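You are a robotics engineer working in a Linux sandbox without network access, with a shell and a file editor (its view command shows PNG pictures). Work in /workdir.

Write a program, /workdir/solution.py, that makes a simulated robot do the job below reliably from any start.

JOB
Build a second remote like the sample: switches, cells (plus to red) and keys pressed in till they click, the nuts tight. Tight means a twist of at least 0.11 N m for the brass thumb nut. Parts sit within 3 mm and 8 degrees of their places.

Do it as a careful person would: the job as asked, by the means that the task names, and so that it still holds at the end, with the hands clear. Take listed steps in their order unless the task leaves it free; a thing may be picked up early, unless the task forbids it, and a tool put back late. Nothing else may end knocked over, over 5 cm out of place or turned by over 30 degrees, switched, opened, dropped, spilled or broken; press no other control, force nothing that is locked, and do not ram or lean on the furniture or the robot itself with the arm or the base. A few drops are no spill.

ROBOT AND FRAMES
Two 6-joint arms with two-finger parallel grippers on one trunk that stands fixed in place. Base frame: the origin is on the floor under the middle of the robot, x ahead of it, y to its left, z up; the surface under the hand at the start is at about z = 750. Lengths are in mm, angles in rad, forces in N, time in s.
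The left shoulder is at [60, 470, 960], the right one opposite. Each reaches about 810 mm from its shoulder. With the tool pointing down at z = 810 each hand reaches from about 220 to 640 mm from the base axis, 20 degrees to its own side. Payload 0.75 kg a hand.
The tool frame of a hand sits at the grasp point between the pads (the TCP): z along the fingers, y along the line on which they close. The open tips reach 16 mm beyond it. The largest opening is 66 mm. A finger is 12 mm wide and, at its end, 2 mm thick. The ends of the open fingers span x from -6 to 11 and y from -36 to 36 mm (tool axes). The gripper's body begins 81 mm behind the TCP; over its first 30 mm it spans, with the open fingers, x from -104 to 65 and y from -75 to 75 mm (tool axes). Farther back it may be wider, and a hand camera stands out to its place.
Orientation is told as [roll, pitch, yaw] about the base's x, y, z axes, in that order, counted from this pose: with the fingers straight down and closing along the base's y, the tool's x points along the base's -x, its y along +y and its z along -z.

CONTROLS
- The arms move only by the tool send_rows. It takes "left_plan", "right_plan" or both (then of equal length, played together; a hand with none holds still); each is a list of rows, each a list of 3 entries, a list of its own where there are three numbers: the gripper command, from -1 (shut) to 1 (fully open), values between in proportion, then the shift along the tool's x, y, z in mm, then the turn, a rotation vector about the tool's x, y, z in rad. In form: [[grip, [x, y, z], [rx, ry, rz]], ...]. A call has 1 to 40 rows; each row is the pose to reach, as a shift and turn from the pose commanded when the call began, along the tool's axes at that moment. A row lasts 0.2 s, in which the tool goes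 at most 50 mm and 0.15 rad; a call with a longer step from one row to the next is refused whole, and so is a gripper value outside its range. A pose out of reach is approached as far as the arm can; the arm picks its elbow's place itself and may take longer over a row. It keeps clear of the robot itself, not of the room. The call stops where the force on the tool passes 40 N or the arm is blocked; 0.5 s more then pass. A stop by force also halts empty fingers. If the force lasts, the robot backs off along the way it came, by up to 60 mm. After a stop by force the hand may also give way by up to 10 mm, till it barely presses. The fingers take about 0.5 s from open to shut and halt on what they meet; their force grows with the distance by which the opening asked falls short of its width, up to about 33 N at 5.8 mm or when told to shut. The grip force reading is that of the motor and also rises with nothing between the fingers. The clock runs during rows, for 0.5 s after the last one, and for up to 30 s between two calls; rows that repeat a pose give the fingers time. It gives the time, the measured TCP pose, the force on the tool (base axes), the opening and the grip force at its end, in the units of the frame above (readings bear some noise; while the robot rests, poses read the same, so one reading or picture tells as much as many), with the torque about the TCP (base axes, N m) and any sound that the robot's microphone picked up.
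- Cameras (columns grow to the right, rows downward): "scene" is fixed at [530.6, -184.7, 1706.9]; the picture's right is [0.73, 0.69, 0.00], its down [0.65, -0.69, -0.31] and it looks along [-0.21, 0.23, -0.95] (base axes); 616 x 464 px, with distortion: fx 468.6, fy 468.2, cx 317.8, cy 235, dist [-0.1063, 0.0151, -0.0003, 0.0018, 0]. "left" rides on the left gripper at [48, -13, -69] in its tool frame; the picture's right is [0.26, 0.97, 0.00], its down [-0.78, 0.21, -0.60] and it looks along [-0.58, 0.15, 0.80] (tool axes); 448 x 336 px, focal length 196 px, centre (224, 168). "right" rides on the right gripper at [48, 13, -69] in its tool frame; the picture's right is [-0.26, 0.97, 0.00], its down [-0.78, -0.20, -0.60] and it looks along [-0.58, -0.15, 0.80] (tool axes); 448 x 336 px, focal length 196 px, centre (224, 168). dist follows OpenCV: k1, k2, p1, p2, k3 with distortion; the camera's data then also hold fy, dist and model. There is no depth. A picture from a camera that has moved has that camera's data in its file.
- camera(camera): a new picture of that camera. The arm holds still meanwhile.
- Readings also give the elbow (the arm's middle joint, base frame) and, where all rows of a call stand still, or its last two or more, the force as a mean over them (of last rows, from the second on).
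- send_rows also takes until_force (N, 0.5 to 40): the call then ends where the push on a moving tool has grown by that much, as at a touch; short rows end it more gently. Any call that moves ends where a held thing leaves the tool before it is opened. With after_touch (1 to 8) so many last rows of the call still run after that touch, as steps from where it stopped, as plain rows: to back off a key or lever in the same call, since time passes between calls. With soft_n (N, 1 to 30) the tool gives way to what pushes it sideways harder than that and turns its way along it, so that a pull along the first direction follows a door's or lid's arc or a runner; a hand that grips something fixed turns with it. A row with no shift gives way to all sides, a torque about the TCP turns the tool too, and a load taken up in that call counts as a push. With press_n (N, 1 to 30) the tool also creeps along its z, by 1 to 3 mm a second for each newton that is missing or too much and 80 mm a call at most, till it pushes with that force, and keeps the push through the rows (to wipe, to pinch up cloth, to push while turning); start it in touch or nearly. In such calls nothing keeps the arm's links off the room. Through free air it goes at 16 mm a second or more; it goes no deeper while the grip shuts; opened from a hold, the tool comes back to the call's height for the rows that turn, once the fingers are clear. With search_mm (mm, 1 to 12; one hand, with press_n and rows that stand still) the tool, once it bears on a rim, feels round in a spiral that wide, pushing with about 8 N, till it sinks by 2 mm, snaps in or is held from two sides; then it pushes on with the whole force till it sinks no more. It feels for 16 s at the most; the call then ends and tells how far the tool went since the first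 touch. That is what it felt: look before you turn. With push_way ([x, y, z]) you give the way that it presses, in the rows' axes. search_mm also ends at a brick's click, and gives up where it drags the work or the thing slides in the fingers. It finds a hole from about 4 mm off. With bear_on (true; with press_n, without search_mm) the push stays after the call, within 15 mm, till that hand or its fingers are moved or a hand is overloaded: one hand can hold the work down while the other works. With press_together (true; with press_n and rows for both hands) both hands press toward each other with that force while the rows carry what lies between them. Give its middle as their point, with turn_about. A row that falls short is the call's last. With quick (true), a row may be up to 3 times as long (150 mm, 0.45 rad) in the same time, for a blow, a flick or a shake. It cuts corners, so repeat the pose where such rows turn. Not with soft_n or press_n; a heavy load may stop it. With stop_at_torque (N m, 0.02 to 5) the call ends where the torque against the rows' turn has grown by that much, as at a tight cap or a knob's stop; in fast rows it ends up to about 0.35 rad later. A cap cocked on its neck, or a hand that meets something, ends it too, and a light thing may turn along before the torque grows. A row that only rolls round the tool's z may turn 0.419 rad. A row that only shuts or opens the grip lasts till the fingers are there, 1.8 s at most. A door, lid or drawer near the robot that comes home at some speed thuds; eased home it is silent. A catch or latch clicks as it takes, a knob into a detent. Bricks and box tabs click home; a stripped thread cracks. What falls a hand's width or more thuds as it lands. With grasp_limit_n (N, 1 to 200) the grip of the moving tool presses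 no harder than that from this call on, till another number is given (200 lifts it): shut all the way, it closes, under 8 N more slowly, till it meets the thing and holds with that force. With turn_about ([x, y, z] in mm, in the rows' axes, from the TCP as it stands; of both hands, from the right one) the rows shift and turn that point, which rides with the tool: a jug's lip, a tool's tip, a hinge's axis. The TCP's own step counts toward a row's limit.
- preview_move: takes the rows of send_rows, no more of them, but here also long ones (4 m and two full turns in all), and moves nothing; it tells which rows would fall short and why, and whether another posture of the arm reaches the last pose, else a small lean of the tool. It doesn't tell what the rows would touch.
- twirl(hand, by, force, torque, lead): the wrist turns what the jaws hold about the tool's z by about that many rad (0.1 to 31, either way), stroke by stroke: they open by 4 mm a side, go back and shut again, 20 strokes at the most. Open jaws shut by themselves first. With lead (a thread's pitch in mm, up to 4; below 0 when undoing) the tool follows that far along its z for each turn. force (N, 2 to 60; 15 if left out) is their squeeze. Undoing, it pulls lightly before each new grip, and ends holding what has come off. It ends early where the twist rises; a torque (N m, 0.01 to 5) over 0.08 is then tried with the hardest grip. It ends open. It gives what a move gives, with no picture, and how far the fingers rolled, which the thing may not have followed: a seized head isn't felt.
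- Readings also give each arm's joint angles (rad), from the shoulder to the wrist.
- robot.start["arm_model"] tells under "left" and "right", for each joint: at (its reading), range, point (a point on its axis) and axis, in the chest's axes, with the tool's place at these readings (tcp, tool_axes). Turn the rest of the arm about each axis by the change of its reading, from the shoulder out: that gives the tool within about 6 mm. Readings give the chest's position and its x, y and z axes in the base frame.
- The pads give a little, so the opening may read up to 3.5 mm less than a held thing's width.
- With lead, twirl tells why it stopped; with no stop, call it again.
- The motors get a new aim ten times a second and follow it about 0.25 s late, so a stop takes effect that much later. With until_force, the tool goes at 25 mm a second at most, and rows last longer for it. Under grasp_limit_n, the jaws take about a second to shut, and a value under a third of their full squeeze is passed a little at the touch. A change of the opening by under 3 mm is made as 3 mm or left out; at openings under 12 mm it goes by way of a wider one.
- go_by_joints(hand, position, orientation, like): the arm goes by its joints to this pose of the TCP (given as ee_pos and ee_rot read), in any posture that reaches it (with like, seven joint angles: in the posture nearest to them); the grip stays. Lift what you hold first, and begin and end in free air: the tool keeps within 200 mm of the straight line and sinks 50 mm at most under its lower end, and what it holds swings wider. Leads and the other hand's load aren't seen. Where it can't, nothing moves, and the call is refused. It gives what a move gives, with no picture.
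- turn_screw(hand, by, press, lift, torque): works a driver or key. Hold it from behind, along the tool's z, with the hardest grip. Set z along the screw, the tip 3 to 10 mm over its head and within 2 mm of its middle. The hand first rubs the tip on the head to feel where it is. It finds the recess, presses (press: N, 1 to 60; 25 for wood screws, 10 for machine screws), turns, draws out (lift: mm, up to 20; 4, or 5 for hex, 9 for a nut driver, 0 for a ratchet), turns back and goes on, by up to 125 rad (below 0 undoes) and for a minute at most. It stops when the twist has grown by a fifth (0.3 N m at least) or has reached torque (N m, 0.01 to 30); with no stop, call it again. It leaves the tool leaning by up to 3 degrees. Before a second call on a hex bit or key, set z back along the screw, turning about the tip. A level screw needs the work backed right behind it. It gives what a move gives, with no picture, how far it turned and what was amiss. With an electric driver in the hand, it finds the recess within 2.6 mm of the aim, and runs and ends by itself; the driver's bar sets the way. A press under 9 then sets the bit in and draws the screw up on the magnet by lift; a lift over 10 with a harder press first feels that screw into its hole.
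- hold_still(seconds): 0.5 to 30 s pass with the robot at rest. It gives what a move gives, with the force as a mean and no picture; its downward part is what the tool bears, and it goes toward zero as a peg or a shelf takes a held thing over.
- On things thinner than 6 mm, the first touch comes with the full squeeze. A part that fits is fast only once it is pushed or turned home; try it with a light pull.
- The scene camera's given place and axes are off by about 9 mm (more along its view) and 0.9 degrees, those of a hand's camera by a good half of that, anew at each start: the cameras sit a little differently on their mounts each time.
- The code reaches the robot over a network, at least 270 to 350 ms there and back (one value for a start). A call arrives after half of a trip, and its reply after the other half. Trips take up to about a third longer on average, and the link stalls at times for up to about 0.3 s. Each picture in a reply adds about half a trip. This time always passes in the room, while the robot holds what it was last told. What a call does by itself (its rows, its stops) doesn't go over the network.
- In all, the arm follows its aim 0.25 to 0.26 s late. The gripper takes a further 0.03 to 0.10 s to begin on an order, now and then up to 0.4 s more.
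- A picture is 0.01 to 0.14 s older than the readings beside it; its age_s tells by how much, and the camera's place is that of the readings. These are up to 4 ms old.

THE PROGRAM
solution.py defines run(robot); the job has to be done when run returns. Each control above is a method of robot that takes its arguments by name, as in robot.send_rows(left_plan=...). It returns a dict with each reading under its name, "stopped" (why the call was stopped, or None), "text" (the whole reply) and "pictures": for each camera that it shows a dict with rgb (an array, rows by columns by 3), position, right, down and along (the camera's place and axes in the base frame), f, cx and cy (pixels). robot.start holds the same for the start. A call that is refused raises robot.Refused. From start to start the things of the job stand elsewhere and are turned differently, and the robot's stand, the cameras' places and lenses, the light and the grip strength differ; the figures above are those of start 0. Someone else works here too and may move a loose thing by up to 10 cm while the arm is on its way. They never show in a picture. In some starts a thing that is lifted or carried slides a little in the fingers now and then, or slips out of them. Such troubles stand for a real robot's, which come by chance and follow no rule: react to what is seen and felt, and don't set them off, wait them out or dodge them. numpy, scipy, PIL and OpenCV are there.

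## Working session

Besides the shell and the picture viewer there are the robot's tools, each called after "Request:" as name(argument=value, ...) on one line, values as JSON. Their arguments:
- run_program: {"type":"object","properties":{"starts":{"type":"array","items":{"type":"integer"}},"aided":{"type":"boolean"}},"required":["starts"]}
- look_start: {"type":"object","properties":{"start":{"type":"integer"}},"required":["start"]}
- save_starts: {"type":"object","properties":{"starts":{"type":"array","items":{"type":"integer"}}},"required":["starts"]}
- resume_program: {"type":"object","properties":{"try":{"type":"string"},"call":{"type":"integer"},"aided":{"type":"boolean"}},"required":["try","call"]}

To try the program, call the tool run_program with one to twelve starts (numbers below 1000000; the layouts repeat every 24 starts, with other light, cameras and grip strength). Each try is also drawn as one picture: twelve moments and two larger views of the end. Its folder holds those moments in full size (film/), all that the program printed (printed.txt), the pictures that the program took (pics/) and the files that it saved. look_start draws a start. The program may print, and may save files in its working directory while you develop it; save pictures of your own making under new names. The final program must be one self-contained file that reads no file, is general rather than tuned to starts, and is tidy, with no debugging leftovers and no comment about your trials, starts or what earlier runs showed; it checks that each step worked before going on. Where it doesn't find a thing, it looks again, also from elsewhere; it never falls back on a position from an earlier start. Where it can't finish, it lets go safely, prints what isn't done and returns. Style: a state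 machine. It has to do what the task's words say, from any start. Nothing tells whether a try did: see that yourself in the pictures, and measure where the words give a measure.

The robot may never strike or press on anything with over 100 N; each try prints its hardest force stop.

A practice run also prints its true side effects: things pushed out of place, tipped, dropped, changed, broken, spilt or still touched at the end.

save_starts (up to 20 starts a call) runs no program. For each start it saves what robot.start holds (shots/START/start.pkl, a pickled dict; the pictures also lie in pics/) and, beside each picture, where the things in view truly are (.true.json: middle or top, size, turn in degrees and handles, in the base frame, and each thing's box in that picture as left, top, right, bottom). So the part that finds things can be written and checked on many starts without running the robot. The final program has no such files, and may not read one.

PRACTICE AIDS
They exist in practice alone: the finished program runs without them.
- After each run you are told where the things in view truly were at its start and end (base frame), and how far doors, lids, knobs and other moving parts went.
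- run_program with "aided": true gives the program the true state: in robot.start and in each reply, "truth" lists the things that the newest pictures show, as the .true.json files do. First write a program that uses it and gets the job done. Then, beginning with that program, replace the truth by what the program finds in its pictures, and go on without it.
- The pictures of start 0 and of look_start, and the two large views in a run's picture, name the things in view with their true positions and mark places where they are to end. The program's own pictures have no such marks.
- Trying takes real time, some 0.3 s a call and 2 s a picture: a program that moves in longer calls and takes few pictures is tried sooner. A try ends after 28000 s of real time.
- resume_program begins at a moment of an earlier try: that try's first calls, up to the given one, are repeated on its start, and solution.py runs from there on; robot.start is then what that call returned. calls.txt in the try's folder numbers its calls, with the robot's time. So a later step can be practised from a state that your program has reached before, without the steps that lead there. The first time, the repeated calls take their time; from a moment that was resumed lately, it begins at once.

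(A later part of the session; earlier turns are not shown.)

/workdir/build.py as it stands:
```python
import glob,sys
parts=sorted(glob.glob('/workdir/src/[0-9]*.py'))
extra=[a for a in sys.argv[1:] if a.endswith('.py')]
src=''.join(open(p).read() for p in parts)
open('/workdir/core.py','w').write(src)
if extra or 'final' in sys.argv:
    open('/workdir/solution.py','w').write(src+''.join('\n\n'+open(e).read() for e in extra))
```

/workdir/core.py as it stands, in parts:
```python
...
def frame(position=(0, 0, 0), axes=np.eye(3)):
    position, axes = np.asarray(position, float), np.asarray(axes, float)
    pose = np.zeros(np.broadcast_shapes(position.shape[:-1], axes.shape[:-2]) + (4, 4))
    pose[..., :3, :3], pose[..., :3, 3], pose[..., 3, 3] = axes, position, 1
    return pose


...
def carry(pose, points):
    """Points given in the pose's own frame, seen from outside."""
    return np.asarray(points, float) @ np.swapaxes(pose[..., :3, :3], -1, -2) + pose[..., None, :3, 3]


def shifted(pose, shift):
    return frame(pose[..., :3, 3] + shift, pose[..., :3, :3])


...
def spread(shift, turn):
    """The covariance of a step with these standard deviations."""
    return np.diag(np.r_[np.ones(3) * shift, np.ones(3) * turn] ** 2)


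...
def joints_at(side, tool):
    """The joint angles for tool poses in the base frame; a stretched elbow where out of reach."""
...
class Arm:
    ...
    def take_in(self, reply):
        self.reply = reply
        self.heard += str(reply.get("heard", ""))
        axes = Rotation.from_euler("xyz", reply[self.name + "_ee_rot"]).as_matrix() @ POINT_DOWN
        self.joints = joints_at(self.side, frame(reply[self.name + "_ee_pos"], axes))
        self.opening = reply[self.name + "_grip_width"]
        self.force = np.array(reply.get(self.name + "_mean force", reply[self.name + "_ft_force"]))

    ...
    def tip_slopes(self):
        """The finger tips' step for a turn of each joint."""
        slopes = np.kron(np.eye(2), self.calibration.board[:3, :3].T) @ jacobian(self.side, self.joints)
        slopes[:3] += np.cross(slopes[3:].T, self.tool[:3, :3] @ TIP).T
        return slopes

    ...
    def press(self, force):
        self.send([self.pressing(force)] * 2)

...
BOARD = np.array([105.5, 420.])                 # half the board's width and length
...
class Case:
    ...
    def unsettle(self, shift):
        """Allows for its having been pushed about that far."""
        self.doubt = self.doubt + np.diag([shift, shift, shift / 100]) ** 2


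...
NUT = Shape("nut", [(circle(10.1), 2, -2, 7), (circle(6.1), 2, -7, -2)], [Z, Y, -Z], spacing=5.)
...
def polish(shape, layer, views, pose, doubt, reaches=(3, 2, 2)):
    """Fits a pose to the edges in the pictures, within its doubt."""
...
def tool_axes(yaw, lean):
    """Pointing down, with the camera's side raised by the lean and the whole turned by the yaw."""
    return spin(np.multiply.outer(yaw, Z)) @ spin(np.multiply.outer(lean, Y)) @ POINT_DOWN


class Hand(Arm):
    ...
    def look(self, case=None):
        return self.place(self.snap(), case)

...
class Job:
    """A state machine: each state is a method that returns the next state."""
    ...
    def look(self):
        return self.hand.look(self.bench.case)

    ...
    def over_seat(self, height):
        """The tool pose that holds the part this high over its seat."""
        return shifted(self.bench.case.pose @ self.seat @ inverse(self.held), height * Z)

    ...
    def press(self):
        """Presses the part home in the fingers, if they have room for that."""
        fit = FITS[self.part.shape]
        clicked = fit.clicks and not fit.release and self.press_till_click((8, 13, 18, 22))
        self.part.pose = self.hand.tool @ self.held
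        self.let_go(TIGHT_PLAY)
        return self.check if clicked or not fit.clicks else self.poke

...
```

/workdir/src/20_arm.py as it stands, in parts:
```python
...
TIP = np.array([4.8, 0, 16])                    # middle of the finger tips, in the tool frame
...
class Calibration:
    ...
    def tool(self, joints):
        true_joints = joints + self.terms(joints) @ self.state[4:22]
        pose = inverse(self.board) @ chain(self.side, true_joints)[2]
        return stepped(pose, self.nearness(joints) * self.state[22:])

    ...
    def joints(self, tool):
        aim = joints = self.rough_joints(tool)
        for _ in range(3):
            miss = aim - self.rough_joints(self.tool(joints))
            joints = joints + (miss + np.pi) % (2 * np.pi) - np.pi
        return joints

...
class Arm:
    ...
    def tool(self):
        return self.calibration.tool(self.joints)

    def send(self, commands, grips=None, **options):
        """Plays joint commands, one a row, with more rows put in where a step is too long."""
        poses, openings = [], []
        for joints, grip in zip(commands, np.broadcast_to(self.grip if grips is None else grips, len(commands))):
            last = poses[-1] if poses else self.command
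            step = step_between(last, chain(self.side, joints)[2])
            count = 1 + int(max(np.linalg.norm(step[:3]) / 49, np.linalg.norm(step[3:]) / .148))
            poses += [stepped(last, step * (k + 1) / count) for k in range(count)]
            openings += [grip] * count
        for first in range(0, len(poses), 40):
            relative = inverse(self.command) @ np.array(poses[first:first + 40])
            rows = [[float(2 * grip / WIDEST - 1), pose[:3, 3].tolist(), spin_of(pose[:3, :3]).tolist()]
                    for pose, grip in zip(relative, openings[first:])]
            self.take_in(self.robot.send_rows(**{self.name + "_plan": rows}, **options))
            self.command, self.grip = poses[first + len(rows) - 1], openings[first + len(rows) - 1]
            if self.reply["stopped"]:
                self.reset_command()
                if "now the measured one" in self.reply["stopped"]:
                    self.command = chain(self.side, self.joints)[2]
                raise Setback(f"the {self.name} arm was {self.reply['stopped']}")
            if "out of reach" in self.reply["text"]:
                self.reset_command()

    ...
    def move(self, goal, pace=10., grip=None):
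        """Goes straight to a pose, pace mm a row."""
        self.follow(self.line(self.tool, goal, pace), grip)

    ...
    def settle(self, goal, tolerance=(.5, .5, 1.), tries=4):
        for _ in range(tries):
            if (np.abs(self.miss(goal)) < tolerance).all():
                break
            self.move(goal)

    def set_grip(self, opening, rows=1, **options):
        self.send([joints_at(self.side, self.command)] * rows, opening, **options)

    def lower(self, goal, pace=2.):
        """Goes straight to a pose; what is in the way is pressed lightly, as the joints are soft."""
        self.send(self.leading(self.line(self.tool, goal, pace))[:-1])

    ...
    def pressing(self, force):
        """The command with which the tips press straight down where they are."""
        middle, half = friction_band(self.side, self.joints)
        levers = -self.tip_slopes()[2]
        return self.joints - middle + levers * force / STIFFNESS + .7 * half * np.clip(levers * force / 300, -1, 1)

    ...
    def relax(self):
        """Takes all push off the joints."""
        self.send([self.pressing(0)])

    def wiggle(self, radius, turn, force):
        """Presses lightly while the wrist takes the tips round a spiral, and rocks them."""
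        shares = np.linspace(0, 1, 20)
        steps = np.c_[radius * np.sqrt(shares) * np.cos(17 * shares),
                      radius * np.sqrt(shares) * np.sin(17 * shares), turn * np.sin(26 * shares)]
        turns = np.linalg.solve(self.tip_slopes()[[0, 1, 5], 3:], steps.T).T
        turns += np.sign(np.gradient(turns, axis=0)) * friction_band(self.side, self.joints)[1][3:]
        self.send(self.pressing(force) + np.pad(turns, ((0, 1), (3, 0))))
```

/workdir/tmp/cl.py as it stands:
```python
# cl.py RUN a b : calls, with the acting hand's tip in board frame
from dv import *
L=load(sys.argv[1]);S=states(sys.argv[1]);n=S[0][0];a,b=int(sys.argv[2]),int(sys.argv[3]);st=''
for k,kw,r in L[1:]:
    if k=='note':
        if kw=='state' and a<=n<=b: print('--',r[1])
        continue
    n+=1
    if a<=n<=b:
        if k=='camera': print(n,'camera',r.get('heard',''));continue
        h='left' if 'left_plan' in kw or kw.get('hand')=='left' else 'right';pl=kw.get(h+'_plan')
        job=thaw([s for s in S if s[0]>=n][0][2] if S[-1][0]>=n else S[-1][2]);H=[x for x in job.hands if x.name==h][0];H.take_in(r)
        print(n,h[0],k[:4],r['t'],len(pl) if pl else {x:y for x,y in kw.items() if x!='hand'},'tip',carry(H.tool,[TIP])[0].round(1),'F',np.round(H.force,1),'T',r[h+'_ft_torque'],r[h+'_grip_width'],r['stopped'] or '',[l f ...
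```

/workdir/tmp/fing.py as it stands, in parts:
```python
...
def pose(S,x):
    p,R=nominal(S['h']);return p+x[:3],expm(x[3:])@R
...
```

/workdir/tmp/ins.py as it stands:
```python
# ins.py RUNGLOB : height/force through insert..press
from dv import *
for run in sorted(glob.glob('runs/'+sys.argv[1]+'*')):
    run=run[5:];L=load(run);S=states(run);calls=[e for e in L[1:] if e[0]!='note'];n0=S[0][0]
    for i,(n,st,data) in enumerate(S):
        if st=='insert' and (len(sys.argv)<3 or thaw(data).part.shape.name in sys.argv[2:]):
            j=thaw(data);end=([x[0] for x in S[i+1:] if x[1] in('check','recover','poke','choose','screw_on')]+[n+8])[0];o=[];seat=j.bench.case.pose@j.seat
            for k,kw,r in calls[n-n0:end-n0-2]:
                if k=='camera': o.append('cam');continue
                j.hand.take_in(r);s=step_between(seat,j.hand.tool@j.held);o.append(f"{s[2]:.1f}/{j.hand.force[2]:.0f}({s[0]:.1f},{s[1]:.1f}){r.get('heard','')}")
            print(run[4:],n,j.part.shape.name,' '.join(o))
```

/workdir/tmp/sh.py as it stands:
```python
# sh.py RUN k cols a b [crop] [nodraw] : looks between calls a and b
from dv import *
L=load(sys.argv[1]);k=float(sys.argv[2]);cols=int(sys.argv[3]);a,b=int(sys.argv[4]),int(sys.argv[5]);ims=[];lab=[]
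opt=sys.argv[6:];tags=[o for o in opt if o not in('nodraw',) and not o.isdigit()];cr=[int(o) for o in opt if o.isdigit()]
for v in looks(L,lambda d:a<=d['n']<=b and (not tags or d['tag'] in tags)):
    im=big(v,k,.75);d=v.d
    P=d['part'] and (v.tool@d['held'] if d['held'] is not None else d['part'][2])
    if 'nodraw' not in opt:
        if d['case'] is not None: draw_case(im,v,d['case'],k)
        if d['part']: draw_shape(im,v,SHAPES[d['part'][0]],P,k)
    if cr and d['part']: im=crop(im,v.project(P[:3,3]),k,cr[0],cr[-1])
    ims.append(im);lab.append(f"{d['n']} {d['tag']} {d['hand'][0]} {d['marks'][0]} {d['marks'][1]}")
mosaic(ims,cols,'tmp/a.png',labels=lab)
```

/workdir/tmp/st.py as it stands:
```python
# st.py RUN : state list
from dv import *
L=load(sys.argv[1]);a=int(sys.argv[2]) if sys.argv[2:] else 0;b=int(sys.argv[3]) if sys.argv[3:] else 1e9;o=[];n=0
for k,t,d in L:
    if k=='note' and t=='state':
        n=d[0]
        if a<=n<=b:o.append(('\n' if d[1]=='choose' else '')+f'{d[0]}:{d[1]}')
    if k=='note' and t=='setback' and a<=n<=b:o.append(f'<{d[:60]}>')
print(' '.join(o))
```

```bash
cd /workdir
python3 - <<'EOF'
p='src/20_arm.py';s=open(p).read()
s=s.replace("""            count = 1 + int(max(np.linalg.norm(step[:3]) / 49, np.linalg.norm(step[3:]) / .148))
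""","""            only_rolls = np.linalg.norm(np.r_[step[:3], np.cross(step[3:], last[:3, 2])]) < 1e-6
            count = 1 + int(max(np.linalg.norm(step[:3]) / 49, np.linalg.norm(step[3:]) / (.41 if only_rolls else .148)))
""")
i=s.index("    def wiggle(")
s=s[:i]+'''    def roll(self, goal, pace, force=0., **options):
        """Turns the wrist alone to an angle, pace rad a row, while the tips press with this force."""
        start = self.pressing(force)
        self.send(np.linspace(start, np.r_[start[:5], goal], 2 + int(abs(goal - start[5]) / pace)), **options)
'''
open(p,'w').write(s)
EOF
cat > exp/cfg.py <<'EOF'
RESUME = ('016_start68', 176)
def STOP(job, state, n): return job.setbacks > 0
def screw_on(self):
    hand = self.hand; tops = []
    def say(tag): print(tag, round(hand.reply['t']), 'tip', carry(hand.tool, [TIP * Z])[0].round(1), 'F', hand.force[2], 'T', hand.reply[hand.name + '_ft_torque'][2], hand.opening, hand.joints[5].round(2), hand.heard)
    hand.heard = ''
    hand.lower(self.over_seat(8)); say('low'); hand.lower(self.over_seat(3)); say('low')
    for k in range(11):
        try: hand.roll(-2.8 * hand.side, .14, 7, stop_at_torque=.15); stop = False
        except Setback as e: print(e, hand.reply['text'][-200:]); stop = True
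        say('roll')
        hand.relax(); hand.set_grip(28, 2); hand.load = np.zeros((0, 3))
        hand.move(shifted(hand.tool, 6 * Z), 6)
        if not stop: hand.roll(2.8 * hand.side, .4)
        v = self.look(); c = self.bench.case.pose
        P = polish(NUT, 'yellow', [v], shifted(c @ self.seat, (tops or [5])[-1] * Z), spread([.4, .4, 2], .003), (4, 3, 2)); tops.append(P[2, 3] - self.seat[2, 3])
        print('nut', round(tops[-1], 1), 'case', c[:2, 3].round(1), round(np.arctan2(c[1, 0], c[0, 0]), 3), v.case_marks)
        if stop: break
        yaw = np.arctan2(-hand.tool[1, 0], -hand.tool[0, 0])
        goal = frame((c @ self.seat)[:3, 3] + (tops[-1] + 18) * Z, tool_axes(yaw, 0.))
        hand.move(goal, 3); hand.settle(goal, (1, 1, 1), 2); hand.set_grip(0, 3); say('grip')
    hand.move(shifted(hand.tool, 20 * Z), 5); self.look()
Job.screw_on = screw_on
EOF
python3 build.py exp/drive.py exp/cfg.py
```

```text
(no output)
```

Request:
resume_program(try="016_start68", call=176)

```text
start 68: the program ran to its end; ended at 410 s after 0 calls; force stops 0; side effects: rm nut0 is still touched; picture: runs/017_start68/film.png
truly, at the start (base frame, mm): clear key plate middle [384.0, 30.0, 770.0], turned -90.0 degrees; key switch middle [449.0, 163.0, 755.0], turned 100.0 degrees; key switch middle [413.0, 283.0, 764.0], turned -161.0 degrees; key switch middle [350.0, 418.0, 764.0], turned 19.0 degrees; key switch middle [213.0, 521.0, 761.0], turned -180.0 degrees; key switch middle [444.0, 237.0, 759.0], turned -7.0 degrees; key switch middle [442.0, 327.0, 760.0], turned 0.0 degrees; key switch middle [255.0, 253.0, 764.0], turned 150.0 degrees; key switch middle [446.0, 439.0, 755.0], turned -169.0 degrees; orange cell middle [389.0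, -115.0, 766.0], turned -90.0 degrees; orange cell middle [341.0, -115.0, 766.0], turned -90.0 degrees; brass thumb nut middle [226.0, -148.0, 766.0], turned 84.0 degrees; brass thumb nut middle [301.0, -181.0, 760.0], turned -178.0 degrees; blue rocker key middle [451.0, -104.0, 758.0], turned -62.0 degrees; red rocker key middle [270.0, 18.0, 768.0], turned 93.0 degrees; green rocker key middle [318.0, -39.0, 768.0], turned 44.0 degrees
truly, at the end (base frame, mm): clear key plate middle [347.0, 250.0, 790.0], turned -90.0 degrees; key switch middle [449.0, 163.0, 755.0], turned 100.0 degrees; key switch middle [413.0, 283.0, 764.0], turned -162.0 degrees; key switch middle [350.0, 418.0, 764.0], turned 20.0 degrees; key switch middle [213.0, 521.0, 761.0], turned -180.0 degrees; key switch middle [444.0, 237.0, 759.0], turned -7.0 degrees; key switch middle [442.0, 327.0, 760.0], turned 0.0 degrees; key switch middle [255.0, 253.0, 764.0], turned 150.0 degrees; key switch middle [446.0, 439.0, 755.0], turned -169.0 degrees; orange cell middle [389.0, -115.0, 766.0], turned -90.0 degrees; orange cell middle [341.0, -115.0, 766.0], turned -90.0 degrees; brass thumb nut middle [301.0, -181.0, 760.0], turned -178.0 degrees; blue rocker key middle [451.0, -104.0, 758.0], turned -62.0 degrees; red rocker key middle [270.0, 18.0, 768.0], turned 93.0 degrees; green rocker key middle [318.0, -39.0, 768.0], turned 44.0 degrees; black rocker key middle [236.0, 187.0, 768.0], turned 71.0 degrees
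```

```bash
cd /workdir; sed -i 's/job.setbacks > 0/job.setbacks > 1/' exp/cfg.py; python3 build.py exp/drive.py exp/cfg.py
```

```text
(no output)
```

Request:
resume_program(try="016_start68", call=176)

```text
start 68: the program ran to its end; ended at 691 s after 106 calls; force stops 0; side effects: none; picture: runs/018_start68/film.png
truly, at the start (base frame, mm): clear key plate middle [384.0, 30.0, 770.0], turned -90.0 degrees; key switch middle [449.0, 163.0, 755.0], turned 100.0 degrees; key switch middle [413.0, 283.0, 764.0], turned -161.0 degrees; key switch middle [350.0, 418.0, 764.0], turned 19.0 degrees; key switch middle [213.0, 521.0, 761.0], turned -180.0 degrees; key switch middle [444.0, 237.0, 759.0], turned -7.0 degrees; key switch middle [442.0, 327.0, 760.0], turned 0.0 degrees; key switch middle [255.0, 253.0, 764.0], turned 150.0 degrees; key switch middle [446.0, 439.0, 755.0], turned -169.0 degrees; orange cell middle [389.0, -115.0, 766.0], turned -90.0 degrees; orange cell middle [341.0, -115.0, 766.0], turned -90.0 degrees; brass thumb nut middle [226.0, -148.0, 766.0], turned 84.0 degrees; brass thumb nut middle [301.0, -181.0, 760.0], turned -178.0 degrees; blue rocker key middle [451.0, -104.0, 758.0], turned -62.0 degrees; red rocker key middle [270.0, 18.0, 768.0], turned 93.0 degrees; green rocker key middle [318.0, -39.0, 768.0], turned 44.0 degrees
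truly, at the end (base frame, mm): clear key plate middle [342.0, 291.0, 790.0], turned -90.0 degrees; key switch middle [449.0, 163.0, 755.0], turned 100.0 degrees; key switch middle [413.0, 283.0, 764.0], turned -162.0 degrees; key switch middle [350.0, 418.0, 764.0], turned 20.0 degrees; key switch middle [212.0, 521.0, 761.0], turned -180.0 degrees; key switch middle [444.0, 237.0, 759.0], turned -7.0 degrees; key switch middle [442.0, 327.0, 760.0], turned 0.0 degrees; key switch middle [254.0, 253.0, 764.0], turned 151.0 degrees; key switch middle [446.0, 439.0, 755.0], turned -169.0 degrees; orange cell middle [389.0, -115.0, 766.0], turned -90.0 degrees; orange cell middle [341.0, -115.0, 766.0], turned -90.0 degrees; brass thumb nut middle [343.0, 214.0, 801.0], turned -130.0 degrees; brass thumb nut middle [301.0, -181.0, 760.0], turned -178.0 degrees; blue rocker key middle [451.0, -104.0, 758.0], turned -62.0 degrees; red rocker key middle [270.0, 18.0, 768.0], turned 93.0 degrees; green rocker key middle [318.0, -39.0, 768.0], turned 44.0 degrees
low 412 tip [ 25.1 -78.5  52.3] F 3.74 T 0.01 18.2 -0.04 
low 414 tip [ 25.1 -78.   46.7] F 5.49 T -0.03 18.2 -0.04 
roll 419 tip [ 24.3 -77.9  46. ] F 8.8 T 0.07 18.0 -2.79 
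nut 3.9 case [ 7.8 -0.1] 0.0 131
grip 432 tip [ 24.  -78.   47.3] F -0.07 T 0.03 18.2 2.79 
roll 442 tip [ 22.2 -76.3  46.1] F 7.2 T 0.03 18.2 -2.79 
nut 3.3 case [6.7 1.3] -0.006 132
grip 455 tip [ 22.6 -76.3  46.7] F 0.05 T 0.02 18.5 2.79 
roll 467 tip [ 20.8 -74.2  45.5] F 11.0 T 0.05 18.2 -2.79 
nut 2.8 case [5.9 2.7] -0.011 86
grip 479 tip [ 20.7 -73.9  45.5] F 0.0 T -0.01 18.5 2.8 
roll 492 tip [ 17.9 -71.4  44.2] F 12.2 T 0.01 18.2 -2.8 
nut 3.3 case [4.6 2.8] -0.017 48
grip 504 tip [ 19.7 -74.7  46.4] F 0.37 T 0.0 18.0 2.8 
roll 519 tip [ 18.7 -72.2  44.9] F 5.0 T 0.05 18.2 -2.79 
nut 3.4 case [4.6 2.8] -0.017 16
grip 535 tip [ 19.7 -74.7  46.5] F -0.38 T 0.02 18.0 2.8 
roll 545 tip [ 17.9 -71.5  44.2] F 6.1 T -0.03 18.2 -2.8 
nut 3.0 case [4.6 2.8] -0.017 21
grip 559 tip [ 18.5 -74.1  45.9] F -0.3 T 0.0 0.0 2.8 
roll 572 tip [ 14.5 -68.4  39.4] F 1.0 T -0.02 0.0 -2.79 
nut 3.0 case [4.6 2.8] -0.017 15
grip 586 tip [ 19.3 -74.6  45.9] F -0.1 T 0.0 0.0 2.8 
roll 599 tip [ 16.3 -68.6  39.5] F 1.0 T -0.01 0.0 -2.8 
nut 3.0 case [4.6 2.8] -0.017 16
grip 612 tip [ 19.  -74.9  45.8] F -0.41 T -0.03 0.0 2.8 
roll 624 tip [ 14.9 -68.7  39.9] F 1.3 T -0.03 0.0 -2.79 
nut 3.0 case [4.6 2.8] -0.017 12
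grip 637 tip [ 18.7 -75.   45.8] F -0.8 T -0.04 0.0 2.8 
roll 649 tip [ 15.4 -69.4  39.4] F 1.3 T -0.02 0.0 -2.8 
nut 3.0 case [4.6 2.8] -0.017 17
grip 662 tip [ 19.4 -75.   46.1] F -0.19 T 0.02 0.0 2.8 
roll 675 tip [ 15.5 -69.   39.5] F 0.5 T -0.01 0.0 -2.79 
nut 3.0 case [4.6 2.8] -0.017 16
grip 688 tip [ 18.9 -74.1  45.7] F -0.27 T 0.02 0.0 2.8
```

```bash
cd /workdir; cat > exp/cfg.py <<'EOF'
RESUME = ('016_start68', 176)
def STOP(job, state, n): return job.setbacks > 1
def screw_on(self):
    hand = self.hand; tops = [4.5]; case = self.bench.case
    def axis(): return carry(hand.tool, [TIP * Z])[0]
    def say(tag): print(tag, round(hand.reply['t']), axis().round(1), 'F', hand.force[2], 'T', hand.reply[hand.name + '_ft_torque'][2], hand.opening, hand.joints[5].round(2), hand.heard, end=' | ')
    def roll(goal, pace, force, **o):
        back = np.clip(home[:2] - axis()[:2], -3, 3)
        start = hand.pressing(force) + np.linalg.solve(hand.tip_slopes(), np.r_[back, 0, 0, 0, 0])
        try: hand.send(np.linspace(start, np.r_[start[:5], goal], 2 + int(abs(goal - start[5]) / pace)), **o); return False
        except Setback as e: print('\n', e, hand.reply['text'][:0]); return True
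    hand.heard = ''
    hand.lower(self.over_seat(8)); hand.lower(self.over_seat(3)); say('low'); home = axis()
    for k in range(11):
        stop = roll(-2.8 * hand.side, .145, 6, stop_at_torque=.1)
        say('roll')
        case.pose = shifted(case.pose, (axis() - (case.pose @ self.seat)[:3, 3]) * [1, 1, 0]); case.unsettle(2)
        if stop:
            for force, torque in ((6, .1), (12, .15), (18, .2), (18, .3)):
                self.look(); print('case', case.pose[:2, 3].round(1), round(np.arctan2(case.pose[1, 0], case.pose[0, 0]), 3)); case.unsettle(6)
                roll(hand.joints[5] - .12 * hand.side, .02, force, stop_at_torque=torque); say('tight'); hand.take_in(self.robot.hold_still(seconds=.5)); say('still'); hand.relax()
            self.look(); print('case', case.pose[:2, 3].round(1), round(np.arctan2(case.pose[1, 0], case.pose[0, 0]), 3))
        hand.relax(); hand.set_grip(28, 2); hand.load = np.zeros((0, 3))
        hand.move(shifted(hand.tool, 6 * Z), 6)
        hand.roll(2.8 * hand.side, .4)
        v = self.look(); c = case.pose
        P = polish(NUT, 'yellow', [v], shifted(c @ self.seat, tops[-1] * Z), spread([.4, .4, 2], .003), (4, 3, 2)); tops.append(P[2, 3] - self.seat[2, 3])
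        print('nut', round(tops[-1], 1), 'case', c[:2, 3].round(1), round(np.arctan2(c[1, 0], c[0, 0]), 3), v.case_marks)
        if stop or v.case_marks < 40: break
        yaw = np.arctan2(-hand.tool[1, 0], -hand.tool[0, 0])
        goal = frame((c @ self.seat)[:3, 3] + (tops[-1] + 18) * Z, tool_axes(yaw, 0.))
        hand.move(goal, 3); hand.settle(goal, (1, 1, 1), 2); hand.set_grip(0, 3); say('grip')
    hand.move(shifted(hand.tool, 20 * Z), 5); self.look()
Job.screw_on = screw_on
EOF
python3 build.py exp/drive.py exp/cfg.py
```

```text
(no output)
```

Request:
resume_program(try="016_start68", call=176)

```text
start 68: the program ran to its end; ended at 647 s after 89 calls; force stops 0; side effects: rm switch3 on the floor; picture: runs/019_start68/film.png
truly, at the start (base frame, mm): clear key plate middle [384.0, 30.0, 770.0], turned -90.0 degrees; key switch middle [449.0, 163.0, 755.0], turned 100.0 degrees; key switch middle [413.0, 283.0, 764.0], turned -161.0 degrees; key switch middle [350.0, 418.0, 764.0], turned 19.0 degrees; key switch middle [213.0, 521.0, 761.0], turned -180.0 degrees; key switch middle [444.0, 237.0, 759.0], turned -7.0 degrees; key switch middle [442.0, 327.0, 760.0], turned 0.0 degrees; key switch middle [255.0, 253.0, 764.0], turned 150.0 degrees; key switch middle [446.0, 439.0, 755.0], turned -169.0 degrees; orange cell middle [389.0, -115.0, 766.0], turned -90.0 degrees; orange cell middle [341.0, -115.0, 766.0], turned -90.0 degrees; brass thumb nut middle [226.0, -148.0, 766.0], turned 84.0 degrees; brass thumb nut middle [301.0, -181.0, 760.0], turned -178.0 degrees; blue rocker key middle [451.0, -104.0, 758.0], turned -62.0 degrees; red rocker key middle [270.0, 18.0, 768.0], turned 93.0 degrees; green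 rocker key middle [318.0, -39.0, 768.0], turned 44.0 degrees
truly, at the end (base frame, mm): clear key plate middle [387.0, 135.0, 790.0], turned 148.0 degrees; key switch middle [445.0, 31.0, 755.0], turned -122.0 degrees; key switch middle [500.0, 66.0, 755.0], turned 87.0 degrees; key switch middle [350.0, 418.0, 764.0], turned 17.0 degrees; key switch middle [476.0, 29.0, 755.0], turned 126.0 degrees; key switch middle [476.0, 323.0, 755.0], turned -56.0 degrees; key switch middle [255.0, 253.0, 764.0], turned 144.0 degrees; key switch middle [446.0, 439.0, 755.0], turned -169.0 degrees; orange cell middle [389.0, -115.0, 766.0], turned -90.0 degrees; orange cell middle [341.0, -115.0, 766.0], turned -90.0 degrees; brass thumb nut middle [322.0, 175.0, 800.0], turned 16.0 degrees; brass thumb nut middle [301.0, -181.0, 760.0], turned -178.0 degrees; blue rocker key middle [451.0, -104.0, 758.0], turned -62.0 degrees; red rocker key middle [270.0, 18.0, 768.0], turned 93.0 degrees; green rocker key middle [318.0, -39.0, 768.0], turned 44.0 degrees; black rocker key middle [236.0, 187.0, 768.0], turned 71.0 degrees
low 414 [ 24.9 -78.   46.8] F 5.01 T 0.0 18.2 -0.05  | roll 422 [ 23.8 -77.7  46.2] F 12.5 T 0.06 18.0 -2.79  | nut 3.7 case [7.4 0.2] -0.003 131
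grip 438 [ 23.4 -76.9  46.1] F -0.15 T -0.01 18.2 2.79  | roll 450 [ 21.9 -75.7  45.4] F 10.0 T 0.07 18.2 -2.8  | nut 3.0 case [7.1 1.9] -0.007 138
grip 463 [ 23.1 -75.9  46. ] F -0.02 T 0.0 18.5 2.79  | roll 476 [ 21.7 -75.3  44.9] F 11.3 T 0.02 18.2 -2.79  | nut 2.3 case [6.8 2.5] -0.01 137
grip 490 [ 21.1 -75.3  44.8] F -0.26 T 0.03 18.5 2.79  | roll 503 [ 21.4 -74.8  43.8] F 8.4 T 0.08 18.2 -2.79  | nut 1.6 case [7.4 2.7] -0.015 126
grip 517 [ 22.1 -74.4  44.9] F -0.26 T 0.01 18.5 2.79  | roll 532 [ 22.6 -74.3  43.5] F 9.9 T 0.05 18.2 -2.79  | nut 0.8 case [8.2 3. ] -0.012 135
grip 544 [ 23.2 -74.8  43.9] F -0.26 T -0.01 18.5 2.8  | roll 557 [ 23.4 -74.8  42.3] F 10.2 T 0.02 18.2 -2.79  | nut 0.2 case [8.4 3.1] -0.014 134
grip 572 [ 23.7 -73.8  42.8] F -0.17 T 0.02 18.5 2.79  | roll 584 [ 22.6 -73.6  41.8] F 7.9 T 0.08 18.2 -2.79  | nut -0.6 case [8.4 3.9] -0.016 136
grip 598 [ 23.8 -73.8  42.4] F 0.65 T 0.04 18.5 2.8  | 
 the left arm was stopped in row 39 (left hand): the held thing left the tool; the commanded pose is now the measured one 
roll 611 [ 23.  -71.8  37.9] F 0.9 T 0.01 0.0 -2.57 thud | case [8.2 5.4] -0.016
tight 614 [ 23.1 -72.9  38. ] F 1.0 T 0.02 0.0 -2.7 thud | still 615 [ 23.2 -72.9  37.9] F 0.57 T 0.03 0.0 -2.7 thud | case [8.2 5.4] -0.016
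tight 620 [ 21.2 -72.2  35.5] F 0.7 T -0.01 0.0 -2.82 thud | still 622 [ 21.  -72.   35.3] F 0.69 T -0.05 0.0 -2.82 thud | case [8.2 5.4] -0.016
tight 626 [ 20.6 -71.2  33.9] F 11.0 T 0.08 0.0 -2.94 thud | still 627 [ 20.6 -71.1  33.9] F 11.21 T 0.04 0.0 -2.94 thud | case [8.2 5.4] -0.016
tight 632 [ 20.6 -70.9  33.8] F 11.8 T 0.05 0.0 -3.05 thud | still 633 [ 20.6 -70.8  33.9] F 11.16 T 0.0 0.0 -3.06 thud | case [8.2 5.4] -0.016
nut -0.6 case [8.2 5.4] -0.016 0
```

```bash
cd /workdir; cat > exp/cfg.py <<'EOF'
RESUME = ('016_start68', 176)
def STOP(job, state, n): return job.setbacks > 1
def screw_on(self):
    hand = self.hand; tops = [4.5]; case = self.bench.case
    def axis(): return carry(hand.tool, [TIP * Z])[0]
    def roll(goal, pace, force, **o):
        back = np.clip(home[:2] - axis()[:2], -3, 3)
        start = hand.pressing(force) + np.linalg.solve(hand.tip_slopes(), np.r_[back, 0, 0, 0, 0])
        try: hand.send(np.linspace(start, np.r_[start[:5], goal], 2 + int(abs(goal - start[5]) / pace)), **o); return False
        except Setback as e: print('\n', e, hand.reply['text'][:0]); return True
    hand.heard = ''
    hand.lower(self.over_seat(8)); hand.lower(self.over_seat(3)); home = axis()
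    def step(d, force, fresh=True):
        if fresh: roll(hand.joints[5] - d * hand.side, .04, force)
        else: c = joints_at(hand.side, hand.command); hand.send(c + np.outer([.5, 1], [0, 0, 0, 0, 0, -d * hand.side]))
        T = [hand.reply['left_ft_torque'][2]]
        for _ in range(3): hand.take_in(self.robot.hold_still(seconds=.5)); T.append(hand.reply['left_ft_torque'][2])
        case.unsettle(5); self.look(); yaw = np.arctan2(case.pose[1, 0], case.pose[0, 0])
        print(f'j5 {hand.joints[5]:.3f} e {1000*(hand.joints[5]-joints_at(hand.side, hand.command)[5]):.0f} F {hand.force[2]:.0f} T {np.mean(T):.3f} z {axis()[2]:.1f} yaw {yaw:.3f} {hand.heard}'); return yaw
    for k in range(11):
        if tops[-1] < -.2:
            roll(hand.joints[5] - 2.2 * hand.side, .145, 6); y0 = step(.1, 6)
            for i in range(25):
                if abs(step(.1, 6, False) - y0) > .04: break
            for force in (0, 6, 12, 18, 24):
                print('force', force); hand.press(force); step(.04, force, False)
            print('back'); step(-.04, 0, False); step(-.04, 0, False)
            hand.relax(); hand.set_grip(28, 2); hand.move(shifted(hand.tool, 6 * Z), 6); print('free'); step(.1, 0, False); step(.1, 0, False); step(-.1, 0, False)
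            return
        roll(-2.8 * hand.side, .145, 6, stop_at_torque=.1)
        case.pose = shifted(case.pose, (axis() - (case.pose @ self.seat)[:3, 3]) * [1, 1, 0]); case.unsettle(2)
        hand.relax(); hand.set_grip(28, 2); hand.load = np.zeros((0, 3))
        hand.move(shifted(hand.tool, 6 * Z), 6)
        hand.roll(2.8 * hand.side, .4)
        v = self.look(); c = case.pose
        P = polish(NUT, 'yellow', [v], shifted(c @ self.seat, tops[-1] * Z), spread([.4, .4, 2], .003), (4, 3, 2)); tops.append(P[2, 3] - self.seat[2, 3])
        yaw = np.arctan2(-hand.tool[1, 0], -hand.tool[0, 0])
        goal = frame((c @ self.seat)[:3, 3] + (tops[-1] + 18) * Z, tool_axes(yaw, 0.))
        hand.move(goal, 3); hand.settle(goal, (1, 1, 1), 2); hand.set_grip(0, 3); print(round(tops[-1], 1), self.robot.n, end='; ')
Job.screw_on = screw_on
EOF
python3 build.py exp/drive.py exp/cfg.py
```

```text
(no output)
```

Request:
resume_program(try="016_start68", call=176)

```text
start 68: the program ran to its end; ended at 814 s after 249 calls; force stops 0; side effects: rm switch3 on the floor; picture: runs/020_start68/film.png
truly, at the start (base frame, mm): clear key plate middle [384.0, 30.0, 770.0], turned -90.0 degrees; key switch middle [449.0, 163.0, 755.0], turned 100.0 degrees; key switch middle [413.0, 283.0, 764.0], turned -161.0 degrees; key switch middle [350.0, 418.0, 764.0], turned 19.0 degrees; key switch middle [213.0, 521.0, 761.0], turned -180.0 degrees; key switch middle [444.0, 237.0, 759.0], turned -7.0 degrees; key switch middle [442.0, 327.0, 760.0], turned 0.0 degrees; key switch middle [255.0, 253.0, 764.0], turned 150.0 degrees; key switch middle [446.0, 439.0, 755.0], turned -169.0 degrees; orange cell middle [389.0, -115.0, 766.0], turned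 -90.0 degrees; orange cell middle [341.0, -115.0, 766.0], turned -90.0 degrees; brass thumb nut middle [226.0, -148.0, 766.0], turned 84.0 degrees; brass thumb nut middle [301.0, -181.0, 760.0], turned -178.0 degrees; blue rocker key middle [451.0, -104.0, 758.0], turned -62.0 degrees; red rocker key middle [270.0, 18.0, 768.0], turned 93.0 degrees; green rocker key middle [318.0, -39.0, 768.0], turned 44.0 degrees
truly, at the end (base frame, mm): clear key plate middle [392.0, 141.0, 790.0], turned 140.0 degrees; key switch middle [445.0, 37.0, 755.0], turned 99.0 degrees; key switch middle [501.0, 68.0, 755.0], turned 87.0 degrees; key switch middle [350.0, 418.0, 764.0], turned 16.0 degrees; key switch middle [474.0, 28.0, 755.0], turned 67.0 degrees; key switch middle [472.0, 325.0, 755.0], turned -166.0 degrees; key switch middle [254.0, 253.0, 764.0], turned 143.0 degrees; key switch middle [446.0, 439.0, 755.0], turned -169.0 degrees; orange cell middle [388.0, -115.0, 766.0], turned -90.0 degrees; orange cell middle [340.0, -115.0, 766.0], turned -90.0 degrees; brass thumb nut middle [333.0, 190.0, 800.0], turned -1.0 degrees; brass thumb nut middle [301.0, -181.0, 760.0], turned -178.0 degrees; blue rocker key middle [451.0, -104.0, 758.0], turned -62.0 degrees; red rocker key middle [269.0, 18.0, 768.0], turned 93.0 degrees; green rocker key middle [317.0, -39.0, 768.0], turned 44.0 degrees; black rocker key middle [236.0, 187.0, 768.0], turned 71.0 degrees
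3.6 186; 3.0 195; 2.3 203; 1.5 211; 0.9 220; 0.0 228; -0.7 236; j5 0.530 e 10 F 11 T 0.128 z 42.0 yaw -0.014 
j5 0.432 e 13 F 8 T 0.115 z 41.8 yaw -0.014 
j5 0.336 e 17 F 10 T 0.115 z 41.6 yaw -0.014 
j5 0.235 e 15 F 7 T 0.122 z 41.4 yaw -0.014 thud
j5 0.123 e 4 F 11 T 0.040 z 41.1 yaw -0.014 thud
j5 0.019 e -1 F 9 T -0.013 z 40.8 yaw -0.014 thud
j5 -0.069 e 11 F 10 T 0.108 z 40.8 yaw -0.014 thud
j5 -0.171 e 9 F 8 T 0.132 z 40.7 yaw -0.014 thud
j5 -0.270 e 10 F 7 T 0.128 z 40.8 yaw -0.014 thud
j5 -0.371 e 10 F 9 T 0.148 z 40.7 yaw -0.014 thud
j5 -0.470 e 10 F 9 T 0.138 z 40.6 yaw -0.014 thud
j5 -0.570 e 10 F 8 T 0.138 z 40.4 yaw -0.014 thud
j5 -0.673 e 8 F 8 T 0.138 z 40.3 yaw -0.014 thud
j5 -0.767 e 13 F 9 T 0.163 z 40.3 yaw -0.014 thud
j5 -0.867 e 13 F 9 T 0.165 z 40.3 yaw -0.014 thud
j5 -0.973 e 7 F 9 T 0.125 z 40.0 yaw -0.014 thud
j5 -1.066 e 14 F 8 T 0.140 z 39.9 yaw -0.014 thud
j5 -1.168 e 12 F 8 T 0.145 z 39.7 yaw -0.014 thud
j5 -1.273 e 8 F 8 T 0.123 z 39.7 yaw -0.014 thud
j5 -1.372 e 9 F 6 T 0.115 z 39.6 yaw -0.014 thud
j5 -1.471 e 10 F 7 T 0.138 z 39.5 yaw -0.014 thud
j5 -1.573 e 8 F 7 T 0.140 z 39.5 yaw -0.014 thud
j5 -1.676 e 5 F 6 T 0.117 z 39.3 yaw -0.014 thud
j5 -1.770 e 11 F 8 T 0.140 z 39.4 yaw -0.014 thud
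j5 -1.870 e 11 F 6 T 0.190 z 39.5 yaw -0.014 thud
j5 -1.974 e 7 F 7 T 0.163 z 39.6 yaw -0.014 thud
force 0
j5 -2.003 e 9 F 1 T 0.122 z 39.5 yaw -0.014 thud
force 6
j5 -2.031 e 12 F 11 T 0.158 z 39.1 yaw -0.014 thud
force 12
j5 -2.067 e 3 F 12 T 0.035 z 36.4 yaw -0.014 thud
force 18
j5 -2.098 e 8 F 17 T 0.125 z 34.0 yaw -0.014 thud
force 24
j5 -2.126 e 10 F 26 T 0.190 z 33.9 yaw -0.014 thud
back
j5 -2.104 e -8 F 27 T -0.083 z 33.9 yaw -0.014 thud
j5 -2.069 e -13 F 24 T -0.110 z 33.9 yaw -0.014 thud
free
j5 -2.171 e -0 F -1 T -0.000 z 40.2 yaw -0.014 thud
j5 -2.271 e 0 F -1 T 0.003 z 40.3 yaw -0.014 thud
j5 -2.186 e -14 F -1 T -0.023 z 40.7 yaw -0.014 thud
```

```bash
cd /workdir && ls && wc -l src/*.py
```

```text
build.py
core.py
exp
lib0.py
pics
runs
shots
solution.py
src
start0
tmp
   92 src/10_base.py
  241 src/20_arm.py
  197 src/30_view.py
  165 src/40_board.py
  267 src/50_parts.py
  210 src/60_hand.py
  141 src/70_plan.py
  239 src/75_bench.py
  297 src/80_job.py
 1849 total
```

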